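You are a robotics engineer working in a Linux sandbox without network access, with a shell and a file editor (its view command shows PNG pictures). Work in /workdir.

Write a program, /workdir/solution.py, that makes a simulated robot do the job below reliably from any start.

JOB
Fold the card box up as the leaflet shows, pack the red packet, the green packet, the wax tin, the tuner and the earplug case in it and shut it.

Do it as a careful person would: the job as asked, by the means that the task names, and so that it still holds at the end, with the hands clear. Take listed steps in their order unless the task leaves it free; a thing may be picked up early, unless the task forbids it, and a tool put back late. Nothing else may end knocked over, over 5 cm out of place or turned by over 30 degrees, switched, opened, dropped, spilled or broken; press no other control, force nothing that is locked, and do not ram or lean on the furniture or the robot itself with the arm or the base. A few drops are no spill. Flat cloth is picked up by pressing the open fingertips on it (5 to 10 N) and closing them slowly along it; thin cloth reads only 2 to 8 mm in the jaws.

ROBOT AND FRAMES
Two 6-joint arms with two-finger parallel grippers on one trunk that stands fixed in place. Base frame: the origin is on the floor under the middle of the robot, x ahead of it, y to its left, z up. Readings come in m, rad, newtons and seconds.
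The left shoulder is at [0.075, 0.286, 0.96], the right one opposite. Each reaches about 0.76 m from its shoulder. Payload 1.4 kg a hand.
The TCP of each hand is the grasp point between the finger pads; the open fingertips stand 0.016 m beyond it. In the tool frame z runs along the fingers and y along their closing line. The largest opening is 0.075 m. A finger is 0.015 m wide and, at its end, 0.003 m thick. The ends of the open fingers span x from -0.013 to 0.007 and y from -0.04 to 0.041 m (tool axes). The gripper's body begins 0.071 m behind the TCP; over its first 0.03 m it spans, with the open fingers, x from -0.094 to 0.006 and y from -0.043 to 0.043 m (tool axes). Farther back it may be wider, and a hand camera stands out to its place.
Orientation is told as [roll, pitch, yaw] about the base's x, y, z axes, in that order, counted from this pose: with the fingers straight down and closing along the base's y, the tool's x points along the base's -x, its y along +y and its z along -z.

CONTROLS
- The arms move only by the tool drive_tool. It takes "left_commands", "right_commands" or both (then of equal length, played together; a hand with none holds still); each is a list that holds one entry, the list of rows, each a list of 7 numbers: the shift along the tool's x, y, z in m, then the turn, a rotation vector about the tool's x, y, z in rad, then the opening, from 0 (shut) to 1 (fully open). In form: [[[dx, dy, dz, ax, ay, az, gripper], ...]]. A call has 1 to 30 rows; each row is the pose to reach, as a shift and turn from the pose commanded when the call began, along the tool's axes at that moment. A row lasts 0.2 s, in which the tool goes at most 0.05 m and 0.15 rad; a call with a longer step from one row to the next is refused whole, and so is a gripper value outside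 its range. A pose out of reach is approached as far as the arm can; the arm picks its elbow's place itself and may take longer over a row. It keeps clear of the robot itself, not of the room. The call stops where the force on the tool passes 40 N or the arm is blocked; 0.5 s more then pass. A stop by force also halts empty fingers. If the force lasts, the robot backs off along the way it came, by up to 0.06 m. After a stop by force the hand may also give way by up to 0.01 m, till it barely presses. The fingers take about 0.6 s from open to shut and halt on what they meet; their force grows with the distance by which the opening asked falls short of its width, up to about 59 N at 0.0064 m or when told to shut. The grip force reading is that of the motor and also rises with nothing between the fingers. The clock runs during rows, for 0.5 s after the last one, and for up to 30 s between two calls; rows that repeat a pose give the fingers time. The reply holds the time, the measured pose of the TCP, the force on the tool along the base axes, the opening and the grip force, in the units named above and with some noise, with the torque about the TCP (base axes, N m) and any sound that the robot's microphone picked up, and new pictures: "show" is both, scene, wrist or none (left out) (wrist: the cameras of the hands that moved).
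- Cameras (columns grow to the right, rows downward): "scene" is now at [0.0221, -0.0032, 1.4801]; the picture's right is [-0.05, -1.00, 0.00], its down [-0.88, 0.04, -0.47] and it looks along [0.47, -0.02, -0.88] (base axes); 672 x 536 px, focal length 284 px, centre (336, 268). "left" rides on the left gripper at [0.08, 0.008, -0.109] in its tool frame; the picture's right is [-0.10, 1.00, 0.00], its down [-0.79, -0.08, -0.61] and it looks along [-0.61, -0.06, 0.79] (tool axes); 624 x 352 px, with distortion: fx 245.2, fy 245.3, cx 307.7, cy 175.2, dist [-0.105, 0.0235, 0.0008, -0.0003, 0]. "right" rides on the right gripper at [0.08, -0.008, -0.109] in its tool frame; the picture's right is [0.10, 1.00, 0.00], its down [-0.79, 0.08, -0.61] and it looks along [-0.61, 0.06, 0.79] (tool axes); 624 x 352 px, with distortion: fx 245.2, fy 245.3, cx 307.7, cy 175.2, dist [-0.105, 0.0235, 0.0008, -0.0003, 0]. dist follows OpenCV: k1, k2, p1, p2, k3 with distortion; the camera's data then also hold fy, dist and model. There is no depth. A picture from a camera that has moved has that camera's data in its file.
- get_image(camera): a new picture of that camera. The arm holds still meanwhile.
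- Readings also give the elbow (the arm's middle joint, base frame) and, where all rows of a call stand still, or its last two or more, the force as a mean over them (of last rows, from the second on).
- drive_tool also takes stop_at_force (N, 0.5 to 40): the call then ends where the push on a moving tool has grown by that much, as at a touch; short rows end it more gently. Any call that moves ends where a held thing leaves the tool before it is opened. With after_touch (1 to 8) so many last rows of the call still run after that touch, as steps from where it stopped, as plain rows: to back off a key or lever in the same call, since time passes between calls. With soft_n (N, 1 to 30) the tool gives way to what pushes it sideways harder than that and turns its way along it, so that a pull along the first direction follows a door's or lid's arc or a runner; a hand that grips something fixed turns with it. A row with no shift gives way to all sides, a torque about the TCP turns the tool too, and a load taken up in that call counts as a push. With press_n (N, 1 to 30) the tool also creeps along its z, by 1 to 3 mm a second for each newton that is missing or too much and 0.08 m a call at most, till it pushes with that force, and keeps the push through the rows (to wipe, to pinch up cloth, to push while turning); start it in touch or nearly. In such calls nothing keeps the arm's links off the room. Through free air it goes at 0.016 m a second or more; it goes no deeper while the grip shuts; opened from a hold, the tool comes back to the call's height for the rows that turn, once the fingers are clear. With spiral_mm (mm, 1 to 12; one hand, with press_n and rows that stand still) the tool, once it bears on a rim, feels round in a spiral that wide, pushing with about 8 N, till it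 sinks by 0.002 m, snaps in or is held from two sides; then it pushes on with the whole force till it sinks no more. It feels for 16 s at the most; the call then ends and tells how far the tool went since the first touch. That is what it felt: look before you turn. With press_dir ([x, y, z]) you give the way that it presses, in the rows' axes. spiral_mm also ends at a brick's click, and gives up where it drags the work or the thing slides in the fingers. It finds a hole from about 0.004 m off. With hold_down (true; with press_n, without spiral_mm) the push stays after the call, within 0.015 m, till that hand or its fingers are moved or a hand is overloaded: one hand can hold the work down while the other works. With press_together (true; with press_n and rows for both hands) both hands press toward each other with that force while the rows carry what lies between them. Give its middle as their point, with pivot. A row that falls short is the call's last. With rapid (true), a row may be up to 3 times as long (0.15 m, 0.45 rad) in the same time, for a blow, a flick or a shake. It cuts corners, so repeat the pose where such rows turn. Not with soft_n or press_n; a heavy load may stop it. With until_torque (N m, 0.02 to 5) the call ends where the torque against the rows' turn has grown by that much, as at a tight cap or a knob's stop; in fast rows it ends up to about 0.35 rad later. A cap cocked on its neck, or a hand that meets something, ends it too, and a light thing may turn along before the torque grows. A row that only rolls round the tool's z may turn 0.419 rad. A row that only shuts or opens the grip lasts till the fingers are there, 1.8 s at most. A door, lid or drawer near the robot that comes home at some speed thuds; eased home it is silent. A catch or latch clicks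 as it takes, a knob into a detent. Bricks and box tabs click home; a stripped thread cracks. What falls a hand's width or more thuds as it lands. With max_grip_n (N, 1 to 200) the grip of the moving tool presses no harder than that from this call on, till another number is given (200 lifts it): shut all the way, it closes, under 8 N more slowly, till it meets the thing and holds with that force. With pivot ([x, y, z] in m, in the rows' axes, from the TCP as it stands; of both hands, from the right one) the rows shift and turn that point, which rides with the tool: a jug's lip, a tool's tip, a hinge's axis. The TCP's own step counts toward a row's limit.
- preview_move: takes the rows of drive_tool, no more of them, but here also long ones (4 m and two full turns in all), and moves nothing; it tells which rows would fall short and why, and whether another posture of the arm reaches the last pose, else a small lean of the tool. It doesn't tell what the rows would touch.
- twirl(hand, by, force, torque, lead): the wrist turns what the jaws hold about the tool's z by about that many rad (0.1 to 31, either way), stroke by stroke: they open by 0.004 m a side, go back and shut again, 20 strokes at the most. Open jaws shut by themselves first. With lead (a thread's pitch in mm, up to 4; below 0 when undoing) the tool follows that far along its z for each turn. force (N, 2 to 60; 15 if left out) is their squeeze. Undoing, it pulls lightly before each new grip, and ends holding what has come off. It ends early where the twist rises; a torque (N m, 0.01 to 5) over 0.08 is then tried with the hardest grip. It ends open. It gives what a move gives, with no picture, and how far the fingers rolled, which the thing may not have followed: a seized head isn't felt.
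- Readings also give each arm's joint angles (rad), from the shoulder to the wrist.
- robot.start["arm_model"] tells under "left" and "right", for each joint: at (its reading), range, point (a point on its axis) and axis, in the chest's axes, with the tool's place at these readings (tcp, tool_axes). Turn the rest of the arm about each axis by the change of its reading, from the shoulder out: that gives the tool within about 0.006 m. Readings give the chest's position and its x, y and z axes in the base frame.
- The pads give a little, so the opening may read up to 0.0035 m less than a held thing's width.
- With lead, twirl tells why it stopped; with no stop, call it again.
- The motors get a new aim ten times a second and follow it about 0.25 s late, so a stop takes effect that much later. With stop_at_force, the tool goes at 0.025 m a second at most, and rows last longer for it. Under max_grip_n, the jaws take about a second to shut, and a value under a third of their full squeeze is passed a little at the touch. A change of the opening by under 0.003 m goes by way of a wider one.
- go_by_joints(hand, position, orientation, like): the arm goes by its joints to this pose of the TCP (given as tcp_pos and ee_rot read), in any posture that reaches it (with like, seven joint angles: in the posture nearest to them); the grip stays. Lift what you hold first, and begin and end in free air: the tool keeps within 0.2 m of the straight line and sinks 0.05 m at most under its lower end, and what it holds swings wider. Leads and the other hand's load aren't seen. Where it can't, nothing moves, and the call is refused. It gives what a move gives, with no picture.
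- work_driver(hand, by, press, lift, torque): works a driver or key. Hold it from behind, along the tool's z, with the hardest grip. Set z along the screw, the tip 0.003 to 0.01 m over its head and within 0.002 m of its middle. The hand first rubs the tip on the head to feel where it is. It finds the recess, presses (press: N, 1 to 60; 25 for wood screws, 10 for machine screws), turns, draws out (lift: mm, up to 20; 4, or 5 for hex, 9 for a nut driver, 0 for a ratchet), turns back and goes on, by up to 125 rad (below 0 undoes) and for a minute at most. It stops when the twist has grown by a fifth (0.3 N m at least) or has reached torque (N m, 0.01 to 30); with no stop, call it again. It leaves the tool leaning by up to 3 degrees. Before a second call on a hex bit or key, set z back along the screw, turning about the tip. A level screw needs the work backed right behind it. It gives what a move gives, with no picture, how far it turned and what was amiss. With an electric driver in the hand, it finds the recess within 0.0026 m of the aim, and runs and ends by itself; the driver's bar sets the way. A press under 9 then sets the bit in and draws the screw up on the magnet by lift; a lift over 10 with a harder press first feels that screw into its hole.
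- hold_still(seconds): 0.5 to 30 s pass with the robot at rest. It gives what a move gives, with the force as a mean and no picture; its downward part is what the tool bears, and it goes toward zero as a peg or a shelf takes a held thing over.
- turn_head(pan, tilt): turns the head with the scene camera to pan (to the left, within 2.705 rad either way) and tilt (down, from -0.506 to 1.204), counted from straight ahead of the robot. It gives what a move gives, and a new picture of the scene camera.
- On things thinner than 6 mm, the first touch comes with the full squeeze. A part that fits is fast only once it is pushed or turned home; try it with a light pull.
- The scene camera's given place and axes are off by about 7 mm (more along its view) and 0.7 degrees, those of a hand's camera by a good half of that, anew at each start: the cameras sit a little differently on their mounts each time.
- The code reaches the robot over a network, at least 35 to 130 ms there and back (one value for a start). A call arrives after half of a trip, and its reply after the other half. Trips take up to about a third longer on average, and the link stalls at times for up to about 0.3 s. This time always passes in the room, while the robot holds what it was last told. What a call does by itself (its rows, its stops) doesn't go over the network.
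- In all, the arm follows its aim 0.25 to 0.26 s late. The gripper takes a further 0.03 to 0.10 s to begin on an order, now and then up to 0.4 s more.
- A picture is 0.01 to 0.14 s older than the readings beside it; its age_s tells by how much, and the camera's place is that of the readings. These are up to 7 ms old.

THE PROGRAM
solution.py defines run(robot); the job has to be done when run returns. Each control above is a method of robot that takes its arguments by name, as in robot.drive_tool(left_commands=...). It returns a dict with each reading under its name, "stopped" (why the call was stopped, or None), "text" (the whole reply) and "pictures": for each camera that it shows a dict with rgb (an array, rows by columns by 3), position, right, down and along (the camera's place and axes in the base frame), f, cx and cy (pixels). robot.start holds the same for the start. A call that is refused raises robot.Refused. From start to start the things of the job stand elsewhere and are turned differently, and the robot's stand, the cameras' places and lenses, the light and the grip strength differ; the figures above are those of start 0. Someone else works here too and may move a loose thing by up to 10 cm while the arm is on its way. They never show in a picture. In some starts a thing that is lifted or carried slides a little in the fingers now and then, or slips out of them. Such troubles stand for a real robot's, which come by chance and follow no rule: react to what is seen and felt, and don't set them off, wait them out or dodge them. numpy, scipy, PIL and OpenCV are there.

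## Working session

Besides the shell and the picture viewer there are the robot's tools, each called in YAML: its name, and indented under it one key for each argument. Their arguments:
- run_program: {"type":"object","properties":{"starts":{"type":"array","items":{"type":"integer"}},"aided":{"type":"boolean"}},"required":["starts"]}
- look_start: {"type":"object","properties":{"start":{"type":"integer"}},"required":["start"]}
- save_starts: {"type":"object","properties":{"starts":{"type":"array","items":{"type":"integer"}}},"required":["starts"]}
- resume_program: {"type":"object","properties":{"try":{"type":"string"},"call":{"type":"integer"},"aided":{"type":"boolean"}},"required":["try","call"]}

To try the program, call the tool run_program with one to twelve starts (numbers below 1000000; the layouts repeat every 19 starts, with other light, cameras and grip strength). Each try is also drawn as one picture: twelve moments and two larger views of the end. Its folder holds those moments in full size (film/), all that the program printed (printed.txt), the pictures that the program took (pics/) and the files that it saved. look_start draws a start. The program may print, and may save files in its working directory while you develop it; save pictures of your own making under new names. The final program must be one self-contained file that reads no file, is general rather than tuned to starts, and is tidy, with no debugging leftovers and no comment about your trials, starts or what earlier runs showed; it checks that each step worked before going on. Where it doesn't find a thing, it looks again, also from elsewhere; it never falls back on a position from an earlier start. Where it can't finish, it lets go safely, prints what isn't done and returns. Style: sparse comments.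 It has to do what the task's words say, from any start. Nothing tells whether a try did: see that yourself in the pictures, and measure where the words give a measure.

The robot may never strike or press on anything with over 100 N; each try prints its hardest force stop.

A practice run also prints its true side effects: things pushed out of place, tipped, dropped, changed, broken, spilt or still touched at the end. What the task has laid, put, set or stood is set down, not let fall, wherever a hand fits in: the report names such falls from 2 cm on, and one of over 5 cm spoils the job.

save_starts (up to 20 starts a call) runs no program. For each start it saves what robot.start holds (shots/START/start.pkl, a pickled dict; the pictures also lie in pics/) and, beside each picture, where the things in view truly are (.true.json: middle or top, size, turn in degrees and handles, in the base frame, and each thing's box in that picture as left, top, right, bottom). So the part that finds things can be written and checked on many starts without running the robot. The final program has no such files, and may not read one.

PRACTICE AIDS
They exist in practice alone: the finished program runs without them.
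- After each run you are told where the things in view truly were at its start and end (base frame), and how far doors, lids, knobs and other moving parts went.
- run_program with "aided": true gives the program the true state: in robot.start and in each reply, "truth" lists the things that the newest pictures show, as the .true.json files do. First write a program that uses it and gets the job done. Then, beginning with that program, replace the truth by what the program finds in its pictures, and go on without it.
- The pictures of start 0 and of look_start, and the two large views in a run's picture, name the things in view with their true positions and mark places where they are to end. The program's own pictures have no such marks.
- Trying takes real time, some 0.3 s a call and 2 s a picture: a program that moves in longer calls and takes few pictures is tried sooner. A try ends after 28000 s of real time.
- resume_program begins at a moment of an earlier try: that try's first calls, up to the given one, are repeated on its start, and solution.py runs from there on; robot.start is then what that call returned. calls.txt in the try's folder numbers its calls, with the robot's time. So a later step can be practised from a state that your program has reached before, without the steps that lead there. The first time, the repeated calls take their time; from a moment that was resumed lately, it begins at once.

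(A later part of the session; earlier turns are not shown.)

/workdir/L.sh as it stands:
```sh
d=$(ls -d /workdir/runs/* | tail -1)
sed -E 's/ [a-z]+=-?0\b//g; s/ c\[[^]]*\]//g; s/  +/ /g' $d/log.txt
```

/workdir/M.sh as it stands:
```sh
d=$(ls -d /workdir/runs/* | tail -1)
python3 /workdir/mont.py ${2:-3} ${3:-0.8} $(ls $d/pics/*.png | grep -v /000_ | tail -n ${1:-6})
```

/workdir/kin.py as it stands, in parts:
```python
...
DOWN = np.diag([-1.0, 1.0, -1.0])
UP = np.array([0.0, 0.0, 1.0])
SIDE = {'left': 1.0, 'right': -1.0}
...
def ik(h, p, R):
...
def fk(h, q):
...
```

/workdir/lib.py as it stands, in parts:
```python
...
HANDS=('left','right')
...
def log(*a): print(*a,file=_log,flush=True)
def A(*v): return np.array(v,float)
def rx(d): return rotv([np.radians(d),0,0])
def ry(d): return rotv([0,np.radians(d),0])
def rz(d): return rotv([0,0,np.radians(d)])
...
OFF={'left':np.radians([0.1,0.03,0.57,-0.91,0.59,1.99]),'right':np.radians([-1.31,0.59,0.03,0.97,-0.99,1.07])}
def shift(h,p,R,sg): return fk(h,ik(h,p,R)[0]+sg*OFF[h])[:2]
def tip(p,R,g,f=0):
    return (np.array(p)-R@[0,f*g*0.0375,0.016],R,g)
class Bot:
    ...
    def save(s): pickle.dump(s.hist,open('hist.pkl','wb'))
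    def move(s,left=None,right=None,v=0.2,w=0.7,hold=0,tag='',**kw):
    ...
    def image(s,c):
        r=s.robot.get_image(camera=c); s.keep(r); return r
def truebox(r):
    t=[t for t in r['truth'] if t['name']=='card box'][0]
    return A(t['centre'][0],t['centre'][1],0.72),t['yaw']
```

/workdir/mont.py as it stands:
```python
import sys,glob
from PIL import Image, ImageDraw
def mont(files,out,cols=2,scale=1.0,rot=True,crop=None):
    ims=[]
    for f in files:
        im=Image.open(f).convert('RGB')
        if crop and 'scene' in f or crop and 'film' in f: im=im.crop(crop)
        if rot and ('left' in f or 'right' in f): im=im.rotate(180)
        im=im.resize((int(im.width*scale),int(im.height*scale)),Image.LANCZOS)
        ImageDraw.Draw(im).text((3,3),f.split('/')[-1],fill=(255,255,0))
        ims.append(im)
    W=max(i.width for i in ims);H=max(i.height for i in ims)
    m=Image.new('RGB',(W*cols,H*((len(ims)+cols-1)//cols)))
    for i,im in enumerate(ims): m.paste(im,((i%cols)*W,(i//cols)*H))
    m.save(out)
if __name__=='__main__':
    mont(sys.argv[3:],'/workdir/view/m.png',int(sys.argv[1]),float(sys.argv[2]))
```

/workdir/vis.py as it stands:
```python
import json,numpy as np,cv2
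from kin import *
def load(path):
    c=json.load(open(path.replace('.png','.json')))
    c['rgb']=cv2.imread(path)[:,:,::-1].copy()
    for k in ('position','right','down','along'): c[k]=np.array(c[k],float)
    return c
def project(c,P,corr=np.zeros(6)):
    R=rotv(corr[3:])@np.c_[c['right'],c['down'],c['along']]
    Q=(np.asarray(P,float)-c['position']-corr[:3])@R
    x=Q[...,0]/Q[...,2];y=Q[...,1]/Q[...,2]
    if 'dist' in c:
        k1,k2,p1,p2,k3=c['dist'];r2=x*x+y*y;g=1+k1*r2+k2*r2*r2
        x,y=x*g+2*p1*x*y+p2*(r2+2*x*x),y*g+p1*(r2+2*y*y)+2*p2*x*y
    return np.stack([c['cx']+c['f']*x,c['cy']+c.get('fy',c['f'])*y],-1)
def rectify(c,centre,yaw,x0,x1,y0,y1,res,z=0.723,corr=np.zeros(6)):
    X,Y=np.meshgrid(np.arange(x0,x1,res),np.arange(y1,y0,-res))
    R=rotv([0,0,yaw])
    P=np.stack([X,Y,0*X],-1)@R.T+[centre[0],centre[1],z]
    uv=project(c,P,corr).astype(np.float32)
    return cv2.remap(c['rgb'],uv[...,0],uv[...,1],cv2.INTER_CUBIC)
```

run_program:
  starts: [1]
  aided: true

```text
start 1: the program crashed; ended at 51 s after 32 calls; force stops 1, the hardest at 40 N; side effects: kit box is still touched; picture: runs/009_start1/film.png
truly, at the start (base frame, m): card box middle [0.341, 0.06, 0.721], turned -71.0 degrees; red packet middle [0.331, -0.21, 0.734], turned 15.0 degrees; card box inside top [0.343, 0.061, 0.723], turned -71.0 degrees; green packet middle [0.417, -0.188, 0.734], turned 15.0 degrees; wax tin middle [0.347, -0.278, 0.734], turned 15.0 degrees; tuner middle [0.434, -0.256, 0.734], turned 15.0 degrees; earplug case middle [0.407, -0.333, 0.734], turned 15.0 degrees; card box front wall middle [0.252, 0.03, 0.721], turned to -0.0 degrees (shut 90.0, open 0.0); card box wall top middle [0.228, 0.021, 0.721], turned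 to -0.0 degrees (shut 90.0, open 0.0); card box inner wall middle [0.204, 0.013, 0.721], turned to 0.0 degrees (shut 90.0, open 0.0); card box right front ear middle [0.287, -0.079, 0.721], turned to -0.0 degrees (shut 90.0, open 0.0); card box right side middle [0.378, -0.048, 0.721], turned to 0.0 degrees (shut 90.0, open 0.0); card box left front ear middle [0.213, 0.137, 0.721], turned to -0.0 degrees (shut 90.0, open 0.0); card box left side middle [0.305, 0.168, 0.721], turned to 0.0 degrees (shut 90.0, open 0.0); goods tray middle [0.39, -0.267, 0.726], turned 15.0 degrees; card box back wall middle [0.431, 0.091, 0.721], turned to -0.0 degrees (shut 90.0, open 0.0)
truly, at the end (base frame, m): card box middle [0.345, 0.052, 0.721], turned -70.0 degrees; red packet middle [0.331, -0.21, 0.734], turned 15.0 degrees; card box inside top [0.346, 0.052, 0.723], turned -70.0 degrees; green packet middle [0.417, -0.188, 0.734], turned 15.0 degrees; wax tin middle [0.347, -0.278, 0.734], turned 15.0 degrees; card box left side middle [0.305, 0.159, 0.722], turned to 0.5 degrees (shut 90.0, open 0.0); card box right side middle [0.384, -0.055, 0.722], turned to 0.1 degrees (shut 90.0, open 0.0); card box left back ear middle [0.393, 0.191, 0.722], turned to 0.1 degrees (shut 90.0, open 0.0); card box left front ear middle [0.215, 0.126, 0.722], turned to 0.0 degrees (shut 90.0, open 0.0); card box right back ear middle [0.472, -0.023, 0.722], turned to 0.1 degrees (shut 90.0, open 0.0); card box right front ear middle [0.293, -0.088, 0.722], turned to 0.0 degrees (shut 90.0, open 0.0); card box front wall middle [0.256, 0.019, 0.722], turned to 0.3 degrees (shut 90.0, open 0.0); card box back wall middle [0.433, 0.084, 0.721], turned to 0.0 degrees (shut 90.0, open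 0.0); card box wall top middle [0.232, 0.011, 0.722], turned to 0.0 degrees (shut 90.0, open 0.0); card box inner wall middle [0.208, 0.002, 0.722], turned to 0.0 degrees (shut 90.0, open 0.0); card box left lid wing middle [0.484, 0.214, 0.722], turned to 0.0 degrees (shut 90.0, open 0.0)
truly, parts that move: card box front wall turns from 90 (shut) to 0 (open) degrees: -0 at the start, -0 to 0.3 on the way, 0.3 at the end; card box wall top turns from 90 (shut) to 0 (open) degrees: -0 at the start, -0 to -0 on the way, 0 at the end; card box inner wall turns from 90 (shut) to 0 (open) degrees: 0 at the start, 0 to 0 on the way, 0 at the end; card box right front ear turns from 90 (shut) to 0 (open) degrees: -0 at the start, -0 to -0 on the way, 0 at the end; card box right side turns from 90 (shut) to 0 (open) degrees: 0 at the start, 0 to 0.1 on the way, 0.1 at the end; card box left front ear turns from 90 (shut) to 0 (open) degrees: -0 at the start, -0 to -0 on the way, 0 at the end; card box left side turns from 90 (shut) to 0 (open) degrees: 0 at the start, -0.1 to 2.4 on the way, 0.5 at the end; card box back wall turns from 90 (shut) to 0 (open) degrees: -0 at the start, -0 to 0.1 on the way, 0 at the end
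Traceback (most recent call last):
  File "solution.py", line 6, in run
    try: exp.main(b)
         ~~~~~~~~^^^
  File "/workdir/exp.py", line 31, in main
    b.move(left=P(l,3-N,0),w=0.3)
    ~~~~~~^^^^^^^^^^^^^^^^^^^^^^^
  File "/workdir/lib.py", line 70, in move
    if 'out of reach' in r['text']: raise RuntimeError(r['text'][-600:])
                                    ^^^^^^^^^^^^^^^^^^^^^^^^^^^^^^^^^^^^
RuntimeError: m would meet the other arm; short by 0.002 m and 0.052 rad)
right_tcp_pos: [0.3653, -0.0006, 0.7406]
right_ee_rot: [0.183, -0.019, 0.368]
right_wrist_force: [1.3, 0.2, 1.1]
right_wrist_torque: [-0.09, 0.03, 0.01]
right_finger_gap: 0.0001
right_gripper_force: 41.9
right_joint angles: [0.679, 0.956, 0.0, 1.414, 0.696, 1.403, 0.316]
right_elbow: [0.2434, -0.1526, 1.1112]
left joints allow a turn about the tool's z of: [0.0, -1.047]
chest position: [0.0, 0.0, 0.9602]
chest axes: [[1.0, 0.0, 0.0], [0.0, 1.0, 0.0], [0.0, 0.0, 1.0]]
head pan, tilt: [-0.141, 1.131]
stops so far: 1, the hardest at 40 N
```

```bash
cd /workdir && bash L.sh; bash M.sh 8 4 0.7
```

```text
1 l(-157.8,0.3,70.8) F(1,1,2) g75 r(72.0,-5.1,74.4) F(2,-7,-0) g0 B341,60,1,-71,0 
2 r(68.6,0.7,-0.6) F(3,-6,15) g0 B341,60,1,-71,0 
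3 (12, 22, 0.1, 0.5) l(-134.9,-1.7,-0.9) F(-7,-0,1) g38 B341,60,1,-71,0 
4 l(-116.9,0.5,19.0) F(-0,-1,-1) g37 B341,60,1,-71,0 ls=1 
5 l(-116.8,-0.0,19.2) F(0,0,-2) g37 B341,60,1,-71,0 ls=1 
6 l(-154.5,0.0,56.3) F(1,2,-2) g0 B341,60,1,-71,0 ls=1 
7 (16, 36, 0.05, 0.5) l(-133.7,-1.4,-1.6) F(-10,1,6) g38 B341,60,1,-71,0 
8 l(-109.1,-0.4,18.5) F(-1,1,-1) g38 B341,60,1,-71,0 
9 l(-106.9,-0.4,18.8) F(-1,1,0) g38 B341,60,1,-71,0 
10 l(-156.9,0.3,57.7) F(1,-1,-1) g0 B341,60,1,-71,0 
11 (10, 25, 0.05, 0.0) l(-136.0,-2.9,-1.1) F(-9,1,6) g0 B341,60,1,-71,0 
12 l(-115.1,1.4,19.5) F(-0,0,-1) g0 B341,60,1,-71,0 ls=1 
13 l(-114.7,1.1,19.6) F(0,1,-0) g0 B341,60,1,-71,0 ls=1 
14 l(-158.5,3.4,60.1) F(1,1,-2) g0 B341,60,1,-71,0 ls=1 
15 (30, 22, 0.05, 0) l(-135.0,-0.5,-0.6) F(-16,1,15) g0 B341,60,1,-71,0 
16 l(-117.8,0.9,18.4) F(-1,1,0) g0 B341,60,1,-71,0 
17 l(-117.4,0.7,18.7) F(-0,1,-0) g0 B341,60,1,-71,0 
18 l(-161.3,-3.5,58.9) F(1,1,-2) g0 B341,60,1,-71,0 
19 ('pinch', 8) l(-143.6,0.3,-1.9) F(-0,1,0) g59 B341,60,1,-71,0 stopped in row 8 (left hand): the force on the tool passed its limit at 40 N (the readings are from after the stop); the commanded pose is now the measured one
20 l(-132.4,0.6,-1.0) F(-1,-2,2) g41 B343,57,1,-70,0 ls=1 
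21 l(-124.8,0.7,3.7) F(-2,-1,0) g26 B344,53,1,-70,0 ls=1 
22 l(-111.8,2.1,6.1) F(1,1,0) g0 B344,53,1,-70,0 ls=1 
23 l(-109.7,1.2,10.7) F(-2,-1,0) g0 B344,53,1,-70,0 ls=1 
25 l(-153.3,1.1,29.5) F(0,1,0) g74 B344,53,1,-70,0 ls=1 
26 l(-152.9,1.1,62.5) F(3,2,-1) g74 B344,53,1,-70,0 ls=1 
27 l(-185.6,0.1,67.4) F(2,-0,-0) g49 B344,53,1,-70,0 ls=1 
28 ('pinch', 20) l(-142.1,0.3,-2.1) F(0,1,2) g71 B344,53,1,-70,0 ls=1 
29 l(-134.7,-0.3,-1.0) F(-3,-1,6) g49 B345,53,1,-70,0 ls=2 
30 l(-129.8,-1.6,4.0) F(-3,-2,1) g35 B345,52,1,-70,0 
31 l(-111.7,1.4,8.0) F(-0,-0,0) g14 B345,52,1,-70,0 
32 l(-104.5,2.0,10.5) F(-2,-1,0) g0 B345,52,1,-70,0 left hand out of reach, approached as far as the arm can: row 3 (row 3: the arm would meet the other arm; short by 0.002 m and 0.052 rad)
```

```bash
cd /workdir && python3 -c "
from vis import *
import pickle
o=[]
for i in range(19):
    c=pickle.load(open(f'shots/{i}/start.pkl','rb'))['pictures']['scene']
    im=rectify(c,[0,0],np.radians(-90),-0.7,0.5,0.0,0.9,0.0033,z=0.72).copy()
    g=im.copy()
    for x in np.arange(0.1,0.9,0.1): cv2.line(g,(0,int((0.9-x)/.0033)),(999,int((0.9-x)/.0033)),(0,255,255),1)
    for y in np.arange(-.6,0.5,0.1): cv2.line(g,(int((0.7+y)/.0033),0),(int((0.7+y)/.0033),999),(255,0,0) if abs(y)<.01 else (0,255,255),1)
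    im=cv2.addWeighted(im,1.0,g,0.25,0); cv2.putText(im,str(i),(3,15),0,0.5,(255,255,0))
    o.append(im)
o.append(o[0]*0)
cv2.imwrite('view/m.png',np.vstack([np.hstack(o[i:i+5]) for i in range(0,20,5)])[:,:,::-1])
"
```

```text
(no output)
```

View /workdir/view/m.png

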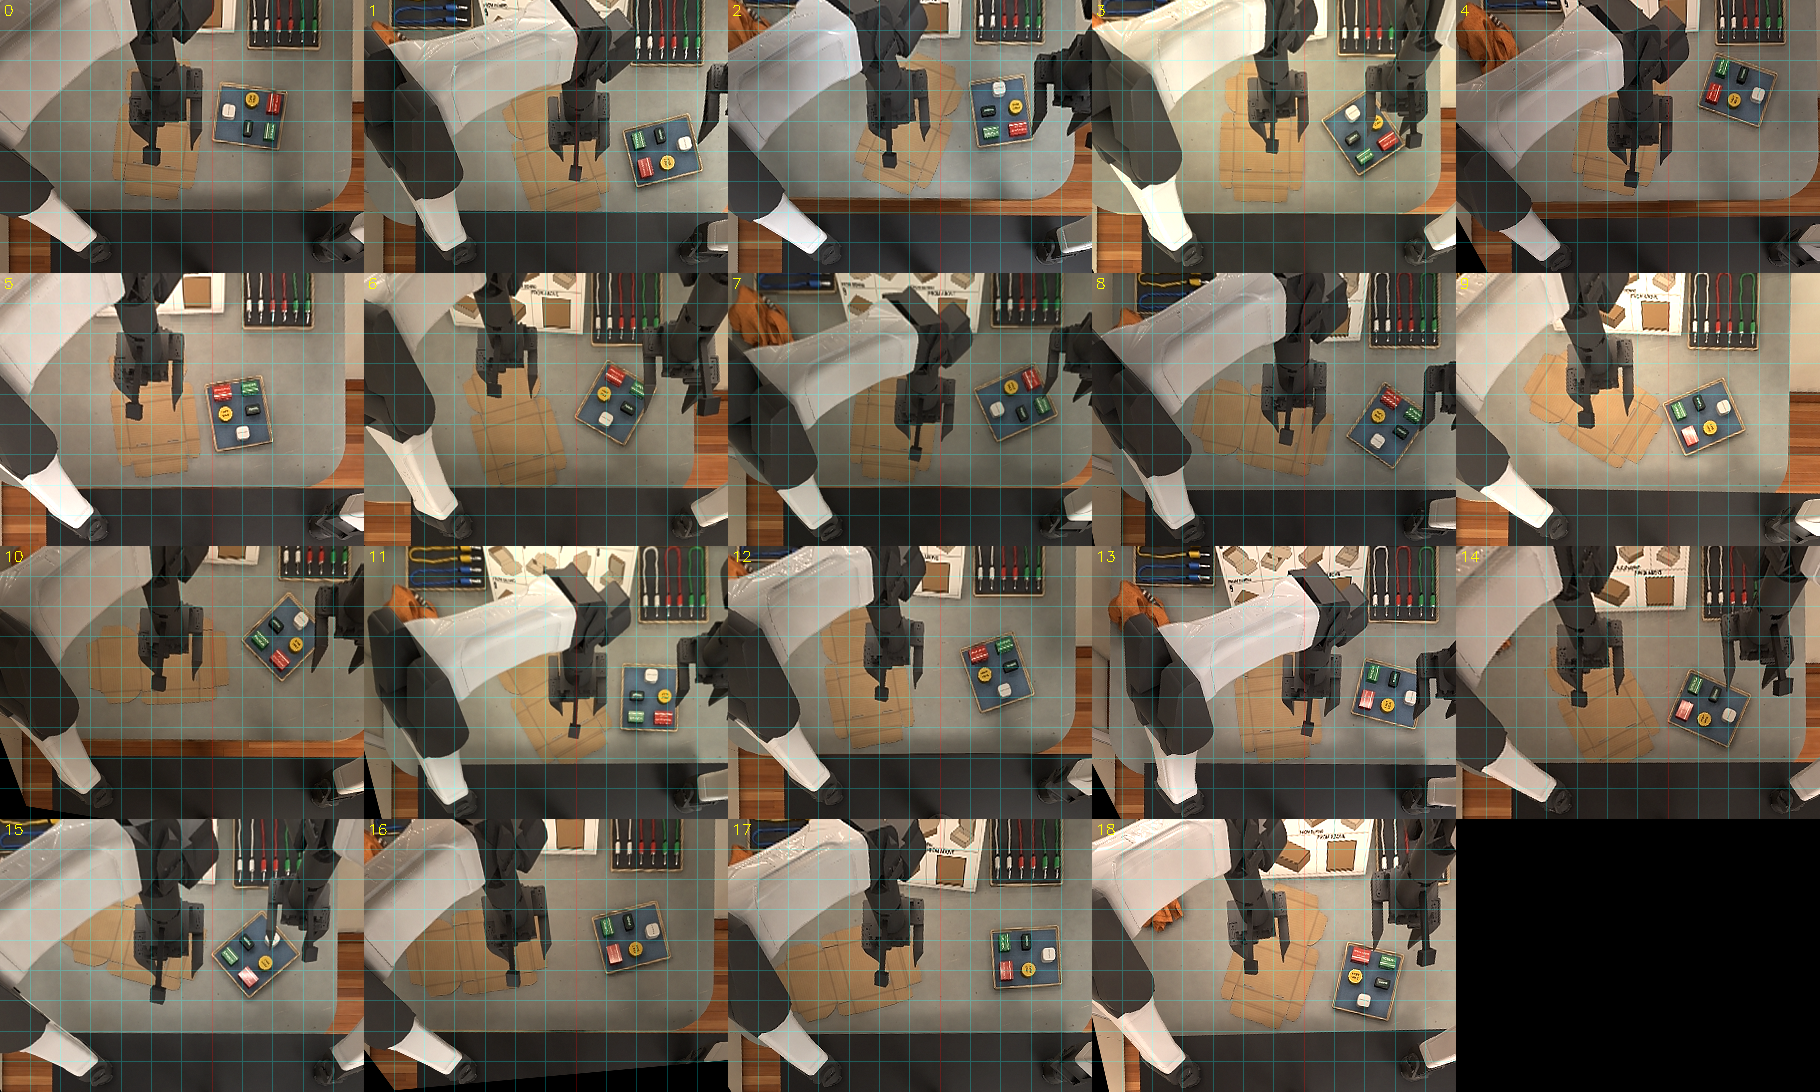

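```bash
cd /workdir
cat > exp.py <<'EOF'
from lib import *
def ang(b,n): return [t['now'] for t in b.r['truth'] if t['name']=='card box '+n][0]
def main(b):
    def loc():
        b.c,yaw=truebox(b.r); b.Y=rz(yaw)
    loc()
    B=lambda x,y,z: b.c+b.Y@A(x,y,z)/1e3
    b.move(left=tip(B(0,0,30),b.Y@DOWN,1))
    b.move(left=tip(B(0,0,-3),b.Y@DOWN,1),v=0.05)
    b.move(left=tip(A(0.36,0.12,0.717),DOWN,1),v=0.1,w=0.5)
    b.move(left=tip(A(0.36,0.12,0.76),DOWN,1))
    loc()
    T=lambda lean: b.Y@rx(lean)@DOWN
    b.move(left=tip(B(0,40,20),T(-10),0),right=tip(B(-180,0,70)+[0,0.03,0],T(10),1),show='both')
    b.move(left=tip(B(0,40,-8),T(-10),0),v=0.05)
    b.fing['right']=-1
    P=lambda y,z: tip(B(0,y,z),T(10),1,-1)
    b.move(right=[P(-175,10),P(-175,10),P(-175,4),P(-175,-3),P(-160,-2),P(-145,0)],v=0.1)
    for a in (3,6,9,12,16,20,30,40,50,60):
        b.move(right=P(-71.5-74*np.cos(np.radians(a)),94*np.sin(np.radians(a))),tag=a,v=0.05)
    b.image('right')
    b.move(right=P(-190,90),hold=3,show='wrist')
EOF
```

```text
(no output)
```

run_program:
  starts: [1]
  aided: true

```text
start 1: the program crashed; ended at 8 s after 4 calls; force stops 0; side effects: none; picture: runs/010_start1/film.png
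truly, at the start (base frame, m): card box middle [0.341, 0.06, 0.721], turned -71.0 degrees; red packet middle [0.331, -0.21, 0.734], turned 15.0 degrees; card box inside top [0.343, 0.061, 0.723], turned -71.0 degrees; green packet middle [0.417, -0.188, 0.734], turned 15.0 degrees; wax tin middle [0.347, -0.278, 0.734], turned 15.0 degrees; tuner middle [0.434, -0.256, 0.734], turned 15.0 degrees; earplug case middle [0.407, -0.333, 0.734], turned 15.0 degrees; card box front wall middle [0.252, 0.03, 0.721], turned to -0.0 degrees (shut 90.0, open 0.0); card box wall top middle [0.228, 0.021, 0.721], turned to -0.0 degrees (shut 90.0, open 0.0); card box inner wall middle [0.204, 0.013, 0.721], turned to 0.0 degrees (shut 90.0, open 0.0); card box right front ear middle [0.287, -0.079, 0.721], turned to -0.0 degrees (shut 90.0, open 0.0); card box right side middle [0.378, -0.048, 0.721], turned to 0.0 degrees (shut 90.0, open 0.0); card box left front ear middle [0.213, 0.137, 0.721], turned to -0.0 degrees (shut 90.0, open 0.0); card box left side middle [0.305, 0.168, 0.721], turned to 0.0 degrees (shut 90.0, open 0.0); goods tray middle [0.39, -0.267, 0.726], turned 15.0 degrees; card box back wall middle [0.431, 0.091, 0.721], turned to -0.0 degrees (shut 90.0, open 0.0)
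truly, at the end (base frame, m): card box middle [0.333, 0.094, 0.721], turned -71.0 degrees; red packet middle [0.331, -0.21, 0.734], turned 15.0 degrees; card box inside top [0.335, 0.094, 0.723], turned -71.0 degrees; green packet middle [0.417, -0.188, 0.734], turned 15.0 degrees; wax tin middle [0.347, -0.278, 0.734], turned 15.0 degrees; tuner middle [0.434, -0.256, 0.734], turned 15.0 degrees; earplug case middle [0.407, -0.333, 0.734], turned 15.0 degrees; card box back wall middle [0.422, 0.125, 0.722], turned to 0.0 degrees (shut 90.0, open 0.0); card box left side middle [0.295, 0.201, 0.722], turned to 0.1 degrees (shut 90.0, open 0.0); card box left back ear middle [0.384, 0.232, 0.722], turned to 0.0 degrees (shut 90.0, open 0.0); card box front wall middle [0.244, 0.062, 0.722], turned to 0.0 degrees (shut 90.0, open 0.0); card box right side middle [0.371, -0.014, 0.722], turned to 0.1 degrees (shut 90.0, open 0.0); card box right back ear middle [0.46, 0.018, 0.722], turned to 0.1 degrees (shut 90.0, open 0.0); card box wall top middle [0.22, 0.054, 0.722], turned to -0.0 degrees (shut 90.0, open 0.0); card box lid middle [0.506, 0.155, 0.722], turned to -0.0 degrees (shut 90.0, open 0.0); card box left front ear middle [0.204, 0.169, 0.722], turned to 0.0 degrees (shut 90.0, open 0.0)
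truly, parts that move: card box front wall turns from 90 (shut) to 0 (open) degrees: -0 at the start, -0 to -0 on the way, 0 at the end; card box wall top turns from 90 (shut) to 0 (open) degrees: -0 at the start, -0 to -0 on the way, -0 at the end; card box inner wall turns from 90 (shut) to 0 (open) degrees: 0 at the start, 0 to 0 on the way, -0 at the end; card box right front ear turns from 90 (shut) to 0 (open) degrees: -0 at the start, -0 to -0 on the way, 0 at the end; card box right side turns from 90 (shut) to 0 (open) degrees: 0 at the start, 0 to 0.1 on the way, 0.1 at the end; card box left front ear turns from 90 (shut) to 0 (open) degrees: -0 at the start, -0 to -0 on the way, 0 at the end; card box left side turns from 90 (shut) to 0 (open) degrees: 0 at the start, 0 to 0.1 on the way, 0.1 at the end; card box back wall turns from 90 (shut) to 0 (open) degrees: -0 at the start, -0 to -0 on the way, 0 at the end
Traceback (most recent call last):
  File "solution.py", line 6, in run
    try: exp.main(b)
         ~~~~~~~~^^^
  File "/workdir/exp.py", line 14, in main
    b.move(left=tip(B(0,40,20),T(-10),0),right=tip(B(-180,0,70)+[0,0.03,0],T(10),1),show='both')
    ~~~~~~^^^^^^^^^^^^^^^^^^^^^^^^^^^^^^^^^^^^^^^^^^^^^^^^^^^^^^^^^^^^^^^^^^^^^^^^^^^^^^^^^^^^^^
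  File "/workdir/lib.py", line 58, in move
    if mg<-0.03: raise RuntimeError(f'unreachable {h} {tag} {p} {q} {mg}')
                 ^^^^^^^^^^^^^^^^^^^^^^^^^^^^^^^^^^^^^^^^^^^^^^^^^^^^^^^^^
RuntimeError: unreachable right  [0.2745 0.1813 0.838 ] [1.1069 0.9016 1.0983 1.0221 1.6553 2.114 ] -0.055035118015669404
```

```bash
cd /workdir && bash L.sh; bash M.sh 2 2 1
```

```text
1 l(2.8,0.7,33.7) F(1,2,1) g75 B341,60,1,-71,0 
2 l(1.8,0.5,0.5) F(2,-0,4) g75 B341,60,1,-71,0 
3 l(-40.9,42.4,1.7) F(6,3,1) g75 B333,94,1,-71,0 
4 l(-50.3,33.2,37.7) F(1,0,-1) g75 B333,94,1,-71,0 Traceback (most recent call last):
  File "/workdir/mont.py", line 17, in <module>
    mont(sys.argv[3:],'/workdir/view/m.png',int(sys.argv[1]),float(sys.argv[2]))
    ~~~~^^^^^^^^^^^^^^^^^^^^^^^^^^^^^^^^^^^^^^^^^^^^^^^^^^^^^^^^^^^^^^^^^^^^^^^^
  File "/workdir/mont.py", line 12, in mont
    W=max(i.width for i in ims);H=max(i.height for i in ims)
ValueError: max() iterable argument is empty
```

```bash
cd /workdir && cat > solution.py <<'EOF'
import sys
sys.path.insert(0,'/workdir')
import lib, exp
def run(robot):
    b=lib.Bot(robot)
    try: exp.main(b)
    except RuntimeError as e: lib.log('ERR',str(e)[:200])
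    finally: b.save()
EOF
python3 - <<'EOF'
s=open('exp.py').read()
a=s.index("    b.move(left=tip(B(0,0,30)");c=s.index("    loc()\n    T=")
s=s[:a]+'''    b.move(left=tip(B(0,40,30),b.Y@DOWN,1))
    b.move(left=tip(B(0,40,-12),b.Y@DOWN,1),v=0.05)
    b.move(left=tip(B(0,40,-12),rz(-35)@DOWN,1),w=0.4)
    b.move(left=tip(B(0,40,-12),DOWN,1),w=0.4)
    b.move(left=tip(A(0.36,0.16,0.712),DOWN,1),v=0.1,w=0.5)
    b.move(left=tip(A(0.36,0.16,0.76),DOWN,1))
'''+s[c:]
open('exp.py','w').write(s)
EOF
```

```text
(no output)
```

run_program:
  starts: [1]
  aided: true

```text
start 1: the program ran to its end; ended at 11 s after 6 calls; force stops 0; side effects: none; picture: runs/011_start1/film.png
truly, at the start (base frame, m): card box middle [0.341, 0.06, 0.721], turned -71.0 degrees; red packet middle [0.331, -0.21, 0.734], turned 15.0 degrees; card box inside top [0.343, 0.061, 0.723], turned -71.0 degrees; green packet middle [0.417, -0.188, 0.734], turned 15.0 degrees; wax tin middle [0.347, -0.278, 0.734], turned 15.0 degrees; tuner middle [0.434, -0.256, 0.734], turned 15.0 degrees; earplug case middle [0.407, -0.333, 0.734], turned 15.0 degrees; card box front wall middle [0.252, 0.03, 0.721], turned to -0.0 degrees (shut 90.0, open 0.0); card box wall top middle [0.228, 0.021, 0.721], turned to -0.0 degrees (shut 90.0, open 0.0); card box inner wall middle [0.204, 0.013, 0.721], turned to 0.0 degrees (shut 90.0, open 0.0); card box right front ear middle [0.287, -0.079, 0.721], turned to -0.0 degrees (shut 90.0, open 0.0); card box right side middle [0.378, -0.048, 0.721], turned to 0.0 degrees (shut 90.0, open 0.0); card box left front ear middle [0.213, 0.137, 0.721], turned to -0.0 degrees (shut 90.0, open 0.0); card box left side middle [0.305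, 0.168, 0.721], turned to 0.0 degrees (shut 90.0, open 0.0); goods tray middle [0.39, -0.267, 0.726], turned 15.0 degrees; card box back wall middle [0.431, 0.091, 0.721], turned to -0.0 degrees (shut 90.0, open 0.0)
truly, at the end (base frame, m): card box middle [0.331, 0.111, 0.721], turned -69.0 degrees; red packet middle [0.331, -0.21, 0.734], turned 15.0 degrees; card box inside top [0.332, 0.111, 0.723], turned -69.0 degrees; green packet middle [0.417, -0.188, 0.734], turned 15.0 degrees; wax tin middle [0.347, -0.278, 0.734], turned 15.0 degrees; tuner middle [0.434, -0.256, 0.734], turned 15.0 degrees; earplug case middle [0.407, -0.333, 0.734], turned 15.0 degrees; card box back wall middle [0.419, 0.144, 0.722], turned to 0.0 degrees (shut 90.0, open 0.0); card box left side middle [0.29, 0.217, 0.722], turned to 0.1 degrees (shut 90.0, open 0.0); card box left back ear middle [0.378, 0.25, 0.722], turned to 0.1 degrees (shut 90.0, open 0.0); card box front wall middle [0.243, 0.077, 0.722], turned to 0.1 degrees (shut 90.0, open 0.0); card box lid middle [0.502, 0.176, 0.722], turned to -0.0 degrees (shut 90.0, open 0.0); card box right side middle [0.371, 0.004, 0.722], turned to 0.2 degrees (shut 90.0, open 0.0); card box right back ear middle [0.459, 0.037, 0.722], turned to 0.2 degrees (shut 90.0, open 0.0); card box left lid wing middle [0.468, 0.274, 0.722], turned to 0.0 degrees (shut 90.0, open 0.0); card box left front ear middle [0.2, 0.183, 0.722], turned to 0.0 degrees (shut 90.0, open 0.0)
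truly, parts that move: card box front wall turns from 90 (shut) to 0 (open) degrees: -0 at the start, -0 to 0.1 on the way, 0.1 at the end; card box wall top turns from 90 (shut) to 0 (open) degrees: -0 at the start, -0 to -0 on the way, 0 at the end; card box inner wall turns from 90 (shut) to 0 (open) degrees: 0 at the start, 0 to 0 on the way, 0 at the end; card box right front ear turns from 90 (shut) to 0 (open) degrees: -0 at the start, -0 to -0 on the way, -0 at the end; card box right side turns from 90 (shut) to 0 (open) degrees: 0 at the start, 0 to 0.2 on the way, 0.2 at the end; card box left front ear turns from 90 (shut) to 0 (open) degrees: -0 at the start, -0 to -0 on the way, 0 at the end; card box left side turns from 90 (shut) to 0 (open) degrees: 0 at the start, 0 to 0.1 on the way, 0.1 at the end; card box back wall turns from 90 (shut) to 0 (open) degrees: -0 at the start, -0 to -0 on the way, 0 at the end
```

```bash
cd /workdir && bash L.sh; bash M.sh 2 2 1 2>/dev/null
```

```text
1 l(2.4,41.3,34.4) F(-3,-1,2) g75 B341,60,1,-71,0 
2 l(1.3,41.1,-0.3) F(-2,-2,8) g75 B341,60,1,-71,0 
3 l(-0.1,38.5,0.1) F(-0,-1,5) g75 B344,57,1,-70,0 
4 l(7.5,48.8,0.8) F(4,4,4) g75 B344,56,1,-69,0 
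5 l(-66.3,58.2,2.7) F(5,1,4) g75 B331,109,1,-69,0 
6 l(-85.2,48.4,35.0) F(2,2,-1) g75 B331,111,1,-69,0 
ERR unreachable right [0.2681 0.1933 0.838 ] [1.1269 0.9454 1.0175 1.0582 1.6539 2.1057] -0.04668398502013815
```

```bash
cd /workdir && cat > exp.py <<'EOF'
from lib import *
def ang(b,n): return [t['now'] for t in b.r['truth'] if t['name']=='card box '+n][0]
def main(b):
    def loc():
        b.c,yaw=truebox(b.r); b.Y=rz(yaw)
    loc()
    B=lambda x,y,z: b.c+b.Y@A(x,y,z)/1e3
    T=lambda lean: b.Y@rx(lean)@DOWN
    H=b.Y@ry(15)@rz(90)@DOWN
    b.fing['left']=-1
    P=lambda y,z,l=10: tip(B(-50,y,z),T(l),0.6,-1)
    b.move(left=P(-178,100),right=tip(B(30,62,60),H,0),show='both')
    b.move(right=[tip(B(30,62,15),H,0),tip(B(30,62,-30),H,0)],v=0.08)
    b.move(left=[P(-178,10),P(-178,10),P(-178,4),P(-178,-1),P(-165,-1),P(-150,0)],v=0.1,show='both')
    for a in (2,4,6,9,12,16,20,30,40,50):
        b.move(left=P(-71.5-78*np.cos(np.radians(a)),94*np.sin(np.radians(a))),tag=a,v=0.05)
    b.image('left')
    b.move(left=P(-180,80),hold=3,show='wrist')
EOF
```

```text
(no output)
```

run_program:
  starts: [1]
  aided: true

```text
start 1: the program ran to its end; ended at 2 s after 1 calls; force stops 0; side effects: none; picture: runs/012_start1/film.png
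truly, at the start (base frame, m): card box middle [0.341, 0.06, 0.721], turned -71.0 degrees; red packet middle [0.331, -0.21, 0.734], turned 15.0 degrees; card box inside top [0.343, 0.061, 0.723], turned -71.0 degrees; green packet middle [0.417, -0.188, 0.734], turned 15.0 degrees; wax tin middle [0.347, -0.278, 0.734], turned 15.0 degrees; tuner middle [0.434, -0.256, 0.734], turned 15.0 degrees; earplug case middle [0.407, -0.333, 0.734], turned 15.0 degrees; card box front wall middle [0.252, 0.03, 0.721], turned to -0.0 degrees (shut 90.0, open 0.0); card box wall top middle [0.228, 0.021, 0.721], turned to -0.0 degrees (shut 90.0, open 0.0); card box inner wall middle [0.204, 0.013, 0.721], turned to 0.0 degrees (shut 90.0, open 0.0); card box right front ear middle [0.287, -0.079, 0.721], turned to -0.0 degrees (shut 90.0, open 0.0); card box right side middle [0.378, -0.048, 0.721], turned to 0.0 degrees (shut 90.0, open 0.0); card box left front ear middle [0.213, 0.137, 0.721], turned to -0.0 degrees (shut 90.0, open 0.0); card box left side middle [0.305, 0.168, 0.721], turned to 0.0 degrees (shut 90.0, open 0.0); goods tray middle [0.39, -0.267, 0.726], turned 15.0 degrees; card box back wall middle [0.431, 0.091, 0.721], turned to -0.0 degrees (shut 90.0, open 0.0)
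truly, at the end (base frame, m): card box middle [0.341, 0.06, 0.721], turned -71.0 degrees; red packet middle [0.331, -0.21, 0.734], turned 15.0 degrees; card box inside top [0.343, 0.061, 0.723], turned -71.0 degrees; green packet middle [0.417, -0.188, 0.734], turned 15.0 degrees; wax tin middle [0.347, -0.278, 0.734], turned 15.0 degrees; tuner middle [0.434, -0.256, 0.734], turned 15.0 degrees; card box right side middle [0.378, -0.048, 0.721], turned to 0.0 degrees (shut 90.0, open 0.0); card box right back ear middle [0.467, -0.017, 0.721], turned to 0.0 degrees (shut 90.0, open 0.0); card box inner wall middle [0.204, 0.013, 0.721], turned to 0.0 degrees (shut 90.0, open 0.0); card box wall top middle [0.228, 0.021, 0.721], turned to -0.0 degrees (shut 90.0, open 0.0); card box front wall middle [0.252, 0.03, 0.721], turned to -0.0 degrees (shut 90.0, open 0.0); card box right front ear middle [0.287, -0.079, 0.721], turned to -0.0 degrees (shut 90.0, open 0.0); card box back wall middle [0.431, 0.091, 0.721], turned to -0.0 degrees (shut 90.0, open 0.0); card box left front ear middle [0.213, 0.137, 0.721], turned to -0.0 degrees (shut 90.0, open 0.0); card box right lid wing middle [0.551, 0.022, 0.721], turned to 0.0 degrees (shut 90.0, open 0.0); card box left side middle [0.305, 0.168, 0.721], turned to 0.0 degrees (shut 90.0, open 0.0)
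truly, parts that move: card box front wall turns from 90 (shut) to 0 (open) degrees: -0 at the start, -0 to -0 on the way, -0 at the end; card box wall top turns from 90 (shut) to 0 (open) degrees: -0 at the start, -0 to -0 on the way, -0 at the end; card box inner wall turns from 90 (shut) to 0 (open) degrees: 0 at the start, 0 to 0 on the way, 0 at the end; card box right front ear turns from 90 (shut) to 0 (open) degrees: -0 at the start, -0 to -0 on the way, -0 at the end; card box right side turns from 90 (shut) to 0 (open) degrees: 0 at the start, 0 to 0 on the way, 0 at the end; card box left front ear turns from 90 (shut) to 0 (open) degrees: -0 at the start, -0 to -0 on the way, -0 at the end; card box left side turns from 90 (shut) to 0 (open) degrees: 0 at the start, 0 to 0 on the way, 0 at the end; card box back wall turns from 90 (shut) to 0 (open) degrees: -0 at the start, -0 to -0 on the way, -0 at the end
```

```bash
cd /workdir && bash L.sh; bash M.sh 2 2 1 2>/dev/null
```

```text
1 l(-25.1,-164.9,117.2) F(5,2,-0) g50 r(86.0,16.0,97.2) F(2,-4,-2) g14 B341,60,1,-71,0 left hand out of reach, approached as far as the arm can: row 9 (row 9: the arm would meet the robot's body; short by 0.003 m and 0.035 rad)
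ERR y 0.003 m and 0.035 rad)
right_tcp_pos: [0.385, -0.0118, 0.8358]
right_ee_rot: [0.206, -0.028, 0.306]
right_wrist_force: [-3.4, -3.7, -2.4]
right_wrist_torque: [0.02, -0.1, 0.04]
right_finger_gap: 0.0
```

```bash
cd /workdir && cp exp.py exp_front.py
cat > exp.py <<'EOF'
from lib import *
import time
def main(b):
    rng=np.random.default_rng(0);out=[]
    b.move(**{h:(A(0.33,0.3*SIDE[h],0.85),DOWN,1) for h in HANDS})
    def rnd(h,y):
        while 1:
            R=rz(-40*SIDE[h])@ry(rng.uniform(-55,25))@rx(rng.uniform(-45,45))@rz(rng.uniform(-115,115))@DOWN
            p=A(rng.uniform(0.25,0.45),y*SIDE[h],rng.uniform(0.74,0.85))
            if ik(h,p,R)[1]>0.05: return p,R
    t0=time.time()
    for g in (1,0):
      b.move(**{h:(*b.cmd[h][:2],g) for h in HANDS},hold=3)
      c={h:shift(h,*b.cmd[h][:2],-1) for h in HANDS}
      row=lambda h,p,R:[*map(float,c[h][1].T@(p-c[h][0])),*map(float,Rot.from_matrix(c[h][1].T@R).as_rotvec()),g]
      for i in range(900):
        if time.time()-t0>(500 if g else 800): break
        if i%4 or not g:
            P={h:rnd(h,0.17) for h in HANDS}
            m=(P['left'][0]+P['right'][0])/2;d=rng.normal(0,0.025,3)*[1,0,1]
            Q={h:m+SIDE[h]*d for h in HANDS}
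        else:
            h=HANDS[i//4%2];P={h:rnd(h,rng.uniform(-0.02,0.45))}
            Q={h:P[h][0]*[0,1,1]}
        try: r=b.robot.preview_move(**{h+'_commands':[[row(h,*P[h]),row(h,Q[h],P[h][1])]] for h in P})
        except b.robot.Refused as e: continue
        out.append((g,P,Q,r['text']))
    pickle.dump(out,open('/workdir/probe.pkl','wb')); log(len(out),time.time()-t0)
EOF
```

```text
(no output)
```

run_program:
  starts: [1]

```text
start 1: the program ran to its end; ended at 131 s after 1803 calls; force stops 0; side effects: none; picture: runs/013_start1/film.png
truly, at the start (base frame, m): card box middle [0.341, 0.06, 0.721], turned -71.0 degrees; red packet middle [0.331, -0.21, 0.734], turned 15.0 degrees; card box inside top [0.343, 0.061, 0.723], turned -71.0 degrees; green packet middle [0.417, -0.188, 0.734], turned 15.0 degrees; wax tin middle [0.347, -0.278, 0.734], turned 15.0 degrees; tuner middle [0.434, -0.256, 0.734], turned 15.0 degrees; earplug case middle [0.407, -0.333, 0.734], turned 15.0 degrees; card box front wall middle [0.252, 0.03, 0.721], turned to -0.0 degrees (shut 90.0, open 0.0); card box wall top middle [0.228, 0.021, 0.721], turned to -0.0 degrees (shut 90.0, open 0.0); card box inner wall middle [0.204, 0.013, 0.721], turned to 0.0 degrees (shut 90.0, open 0.0); card box right front ear middle [0.287, -0.079, 0.721], turned to -0.0 degrees (shut 90.0, open 0.0); card box right side middle [0.378, -0.048, 0.721], turned to 0.0 degrees (shut 90.0, open 0.0); card box left front ear middle [0.213, 0.137, 0.721], turned to -0.0 degrees (shut 90.0, open 0.0); card box left side middle [0.305, 0.168, 0.721], turned to 0.0 degrees (shut 90.0, open 0.0); goods tray middle [0.39, -0.267, 0.726], turned 15.0 degrees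; card box back wall middle [0.431, 0.091, 0.721], turned to -0.0 degrees (shut 90.0, open 0.0)
truly, at the end (base frame, m): card box middle [0.341, 0.06, 0.721], turned -71.0 degrees; red packet middle [0.331, -0.21, 0.734], turned 15.0 degrees; card box inside top [0.343, 0.061, 0.723], turned -71.0 degrees; green packet middle [0.417, -0.188, 0.734], turned 15.0 degrees; wax tin middle [0.347, -0.278, 0.734], turned 15.0 degrees; tuner middle [0.434, -0.256, 0.734], turned 15.0 degrees; earplug case middle [0.407, -0.333, 0.734], turned 15.0 degrees; goods tray middle [0.39, -0.267, 0.726], turned 15.0 degrees; card box left back ear middle [0.393, 0.198, 0.721], turned to 0.0 degrees (shut 90.0, open 0.0); card box left side middle [0.305, 0.168, 0.721], turned to 0.0 degrees (shut 90.0, open 0.0); card box left lid wing middle [0.484, 0.219, 0.721], turned to 0.0 degrees (shut 90.0, open 0.0); card box left front ear middle [0.213, 0.137, 0.721], turned to -0.0 degrees (shut 90.0, open 0.0); card box right front ear middle [0.287, -0.079, 0.721], turned to -0.0 degrees (shut 90.0, open 0.0); card box back wall middle [0.431, 0.091, 0.721], turned to -0.0 degrees (shut 90.0, open 0.0); card box right side middle [0.378, -0.048, 0.721], turned to 0.0 degrees (shut 90.0, open 0.0); card box lid middle [0.515, 0.119, 0.721], turned to 0.0 degrees (shut 90.0, open 0.0)
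truly, parts that move: card box front wall turns from 90 (shut) to 0 (open) degrees: -0 at the start, -0 to -0 on the way, -0 at the end; card box wall top turns from 90 (shut) to 0 (open) degrees: -0 at the start, -0 to -0 on the way, -0 at the end; card box inner wall turns from 90 (shut) to 0 (open) degrees: 0 at the start, 0 to 0 on the way, 0 at the end; card box right front ear turns from 90 (shut) to 0 (open) degrees: -0 at the start, -0 to -0 on the way, -0 at the end; card box right side turns from 90 (shut) to 0 (open) degrees: 0 at the start, 0 to 0 on the way, 0 at the end; card box left front ear turns from 90 (shut) to 0 (open) degrees: -0 at the start, -0 to -0 on the way, -0 at the end; card box left side turns from 90 (shut) to 0 (open) degrees: 0 at the start, 0 to 0 on the way, 0 at the end; card box back wall turns from 90 (shut) to 0 (open) degrees: -0 at the start, -0 to -0 on the way, -0 at the end
```

```bash
cd /workdir && bash L.sh | tail -1; python3 -c "
import pickle
o=pickle.load(open('probe.pkl','rb'))
for x in o[:9]: print(x[3])"
```

```text
1800 474.24689269065857
left hand would fall short: row 2 (row 2: the arm would meet the robot's body; short by 0.239 m and 0.0 rad; no clear posture reaches the last pose from here)
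left hand would fall short: row 1, 2 (row 1: the arm would meet the robot's body; short by 0.015 m and 0.209 rad; another posture of the arm reaches the last pose)
right hand would fall short: row 2 (row 2: the arm would meet the other arm; short by 0.053 m and 0.0 rad; another posture of the arm reaches the last pose)
left hand would fall short: row 2 (row 2: the arm would meet the other arm; short by 0.019 m and 0.0 rad; another posture of the arm reaches the last pose)
right hand would fall short: row 2 (row 2: the arm would meet the other arm; short by 0.012 m and 0.0 rad; another posture of the arm reaches the last pose)
left hand would fall short: row 2 (row 2: joint 4 at its end (1 is at the shoulder); short by 0.069 m and 0.0 rad; no clear posture reaches the last pose from here; it does with the tool turned by [-0.122, -0.157, -0.175] rad about the base axes)
right hand would fall short: row 2 (row 2: the arm would meet the robot's body; short by 0.202 m and 0.0 rad; no clear posture reaches the last pose from here)
left hand would fall short: row 2 (row 2: the arm would meet the other arm; short by 0.117 m and 0.0 rad; another posture of the arm reaches the last pose)
right hand would fall short: row 1, 2 (row 1: the arm would meet the robot's body; short by 0.005 m and 0.035 rad; no clear posture reaches the last pose from here; it does with the tool turned by [0.035, 0.524, -0.07] rad about the base axes)
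left hand would fall short: row 2 (row 2: the arm would meet the other arm; short by 0.058 m and 0.0 rad; another posture of the arm reaches the last pose)
right hand would fall short: row 2 (row 2: the arm would meet the other arm; short by 0.039 m and 0.0 rad; another posture of the arm reaches the last pose)
left hand would fall short: row 2 (row 2: the arm would meet the other arm; short by 0.161 m and 0.0 rad; another posture of the arm reaches the last pose)
right hand would fall short: row 2 (row 2: the arm would meet the other arm; short by 0.161 m and 0.0 rad; no clear posture reaches the last pose from here; it does with the tool turned by [0.192, -0.105, 0.122] rad about the base axes)
left hand would fall short: row 2 (row 2: the arm would meet the robot's body; short by 0.299 m and 0.0 rad; no clear posture reaches the last pose from here)
```

```bash
cd /workdir && cat > col.py <<'EOF'
from kin import *
NAMES=['tip','fmid','fbase','fbase2','body','motor','cam','stalk','m5','m4','fore']
RAD=np.array([.003,.01,.015,.015,.018,.03,.02,.008,.033,.04,.035])
def spheres(h,p,R,g):
    q,_=ik(h,p,R); _,_,(S,E,P,W)=fk(h,q)
    L=[];y=g*0.0375
    for s in (1,-1):
        L+=[(0,(-.003,s*(y+.001),.013)),(1,(-.005,s*(y+.002),-.01)),(1,(-.005,s*(y+.006),-.035)),(1,(-.02,s*(y+.006),-.035)),(2,(-.003,s*(y+.01),-.06)),(3,(-.05,s*(y+.01),-.065))]
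        L+=[(4,(x,s*.027,-.086)) for x in (-.01,-.044,-.078)]
    L+=[(5,(-.044,0,z)) for z in (-.11,-.14,-.175)]+[(6,(.088,.008*SIDE[h],-.12)),(7,(.04,0,-.135))]
    K=[k for k,_ in L];X=[p+R@v for _,v in L]
    d=(W-P)/0.074;n=np.cross(UP,P-S);n/=np.linalg.norm(n);a=np.cross(d,n)
    K+=[8,9];X+=[W+a*0.06,P]
    for t in (.15,.3,.45,.6,.75,.9): K.append(10);X.append(P+(E-P)*t)
    return np.array(X),np.array(K)
EOF
cat > t4.py <<'EOF'
from col import *
import pickle,re
np.set_printoptions(suppress=True,precision=3,linewidth=200)
o=pickle.load(open('probe.pkl','rb'))
def parse(t):
    d={}
    for l in t.split('\n'):
        m=re.match(r'(\w+) hand would fall short: row ([\d, ]+) \(row \d: (.*?); short by ([\d.]+)',l)
        if m: d[m[1]]=(m[2],m[3],float(m[4]))
    return d
def dist(a,b):
    D=np.linalg.norm(a[0][:,None]-b[0],axis=2)-RAD[a[1]][:,None]-RAD[b[1]]
    i,j=np.unravel_index(D.argmin(),D.shape);return D[i,j],a[1][i],b[1][j]
res={};body=[]
for g,P,Q,t in o:
    d=parse(t)
    if any(v[0]!='2' for v in d.values()): continue
    at={}
    for h in P:
        v=Q[h]-P[h][0];L=np.linalg.norm(v);at[h]=1-(d[h][2]/L if h in d else 0)
    pos=lambda h,f: spheres(h,P[h][0]+(Q[h]-P[h][0])*f,P[h][1],g)
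    for h in d:
        if 'body' in d[h][1]: body.append(pos(h,at[h]))
        if 'other' in d[h][1] and len(P)==2:
            k='left' if h=='right' else 'right'
            for name,S in (('home',spheres(k,np.array([.33,.3*SIDE[k],.85]),DOWN,g)),('P',pos(k,0)),('end',pos(k,at[k])),('sim',pos(k,at[h]))):
                res.setdefault((h,name),[]).append(dist(pos(h,at[h]),S))
for k,v in res.items(): print(k,len(v),np.percentile(np.array(v)[:,0],[5,25,50,75,95]))
b=[]
for X,K in body:
    D=np.hypot(X[:,0],X[:,1])-RAD[K];i=D.argmin();b.append([D[i],K[i],*X[i]])
b=np.array(b)
for k in np.unique(b[:,1]): m=b[:,1]==k;print(NAMES[int(k)],m.sum(),np.percentile(b[m,0],[5,25,50,75,95]))
pickle.dump((res,body),open('probe2.pkl','wb'))
EOF
python3 t4.py
```

```text
('left', 'home') 840 [0.152 0.195 0.23  0.262 0.306]
('left', 'P') 840 [0.03  0.061 0.082 0.103 0.13 ]
('left', 'end') 840 [-0.022 -0.008  0.001  0.01   0.021]
('left', 'sim') 840 [-0.023 -0.007  0.003  0.014  0.027]
('right', 'home') 816 [0.144 0.194 0.227 0.261 0.314]
('right', 'P') 816 [0.027 0.056 0.077 0.098 0.123]
('right', 'end') 816 [-0.022 -0.008  0.001  0.01   0.021]
('right', 'sim') 816 [-0.024 -0.011 -0.002  0.007  0.019]
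tip 31 [0.18  0.246 0.288 0.365 0.413]
fmid 1 [0.166 0.166 0.166 0.166 0.166]
fbase 13 [0.158 0.177 0.2   0.225 0.255]
fbase2 3 [0.169 0.175 0.183 0.212 0.235]
body 15 [0.166 0.195 0.212 0.23  0.265]
motor 4 [0.146 0.148 0.159 0.172 0.18 ]
cam 62 [0.091 0.144 0.168 0.225 0.305]
m5 2 [0.162 0.164 0.165 0.167 0.169]
m4 36 [0.116 0.148 0.161 0.201 0.254]
fore 72 [0.124 0.172 0.269 0.306 0.383]
```

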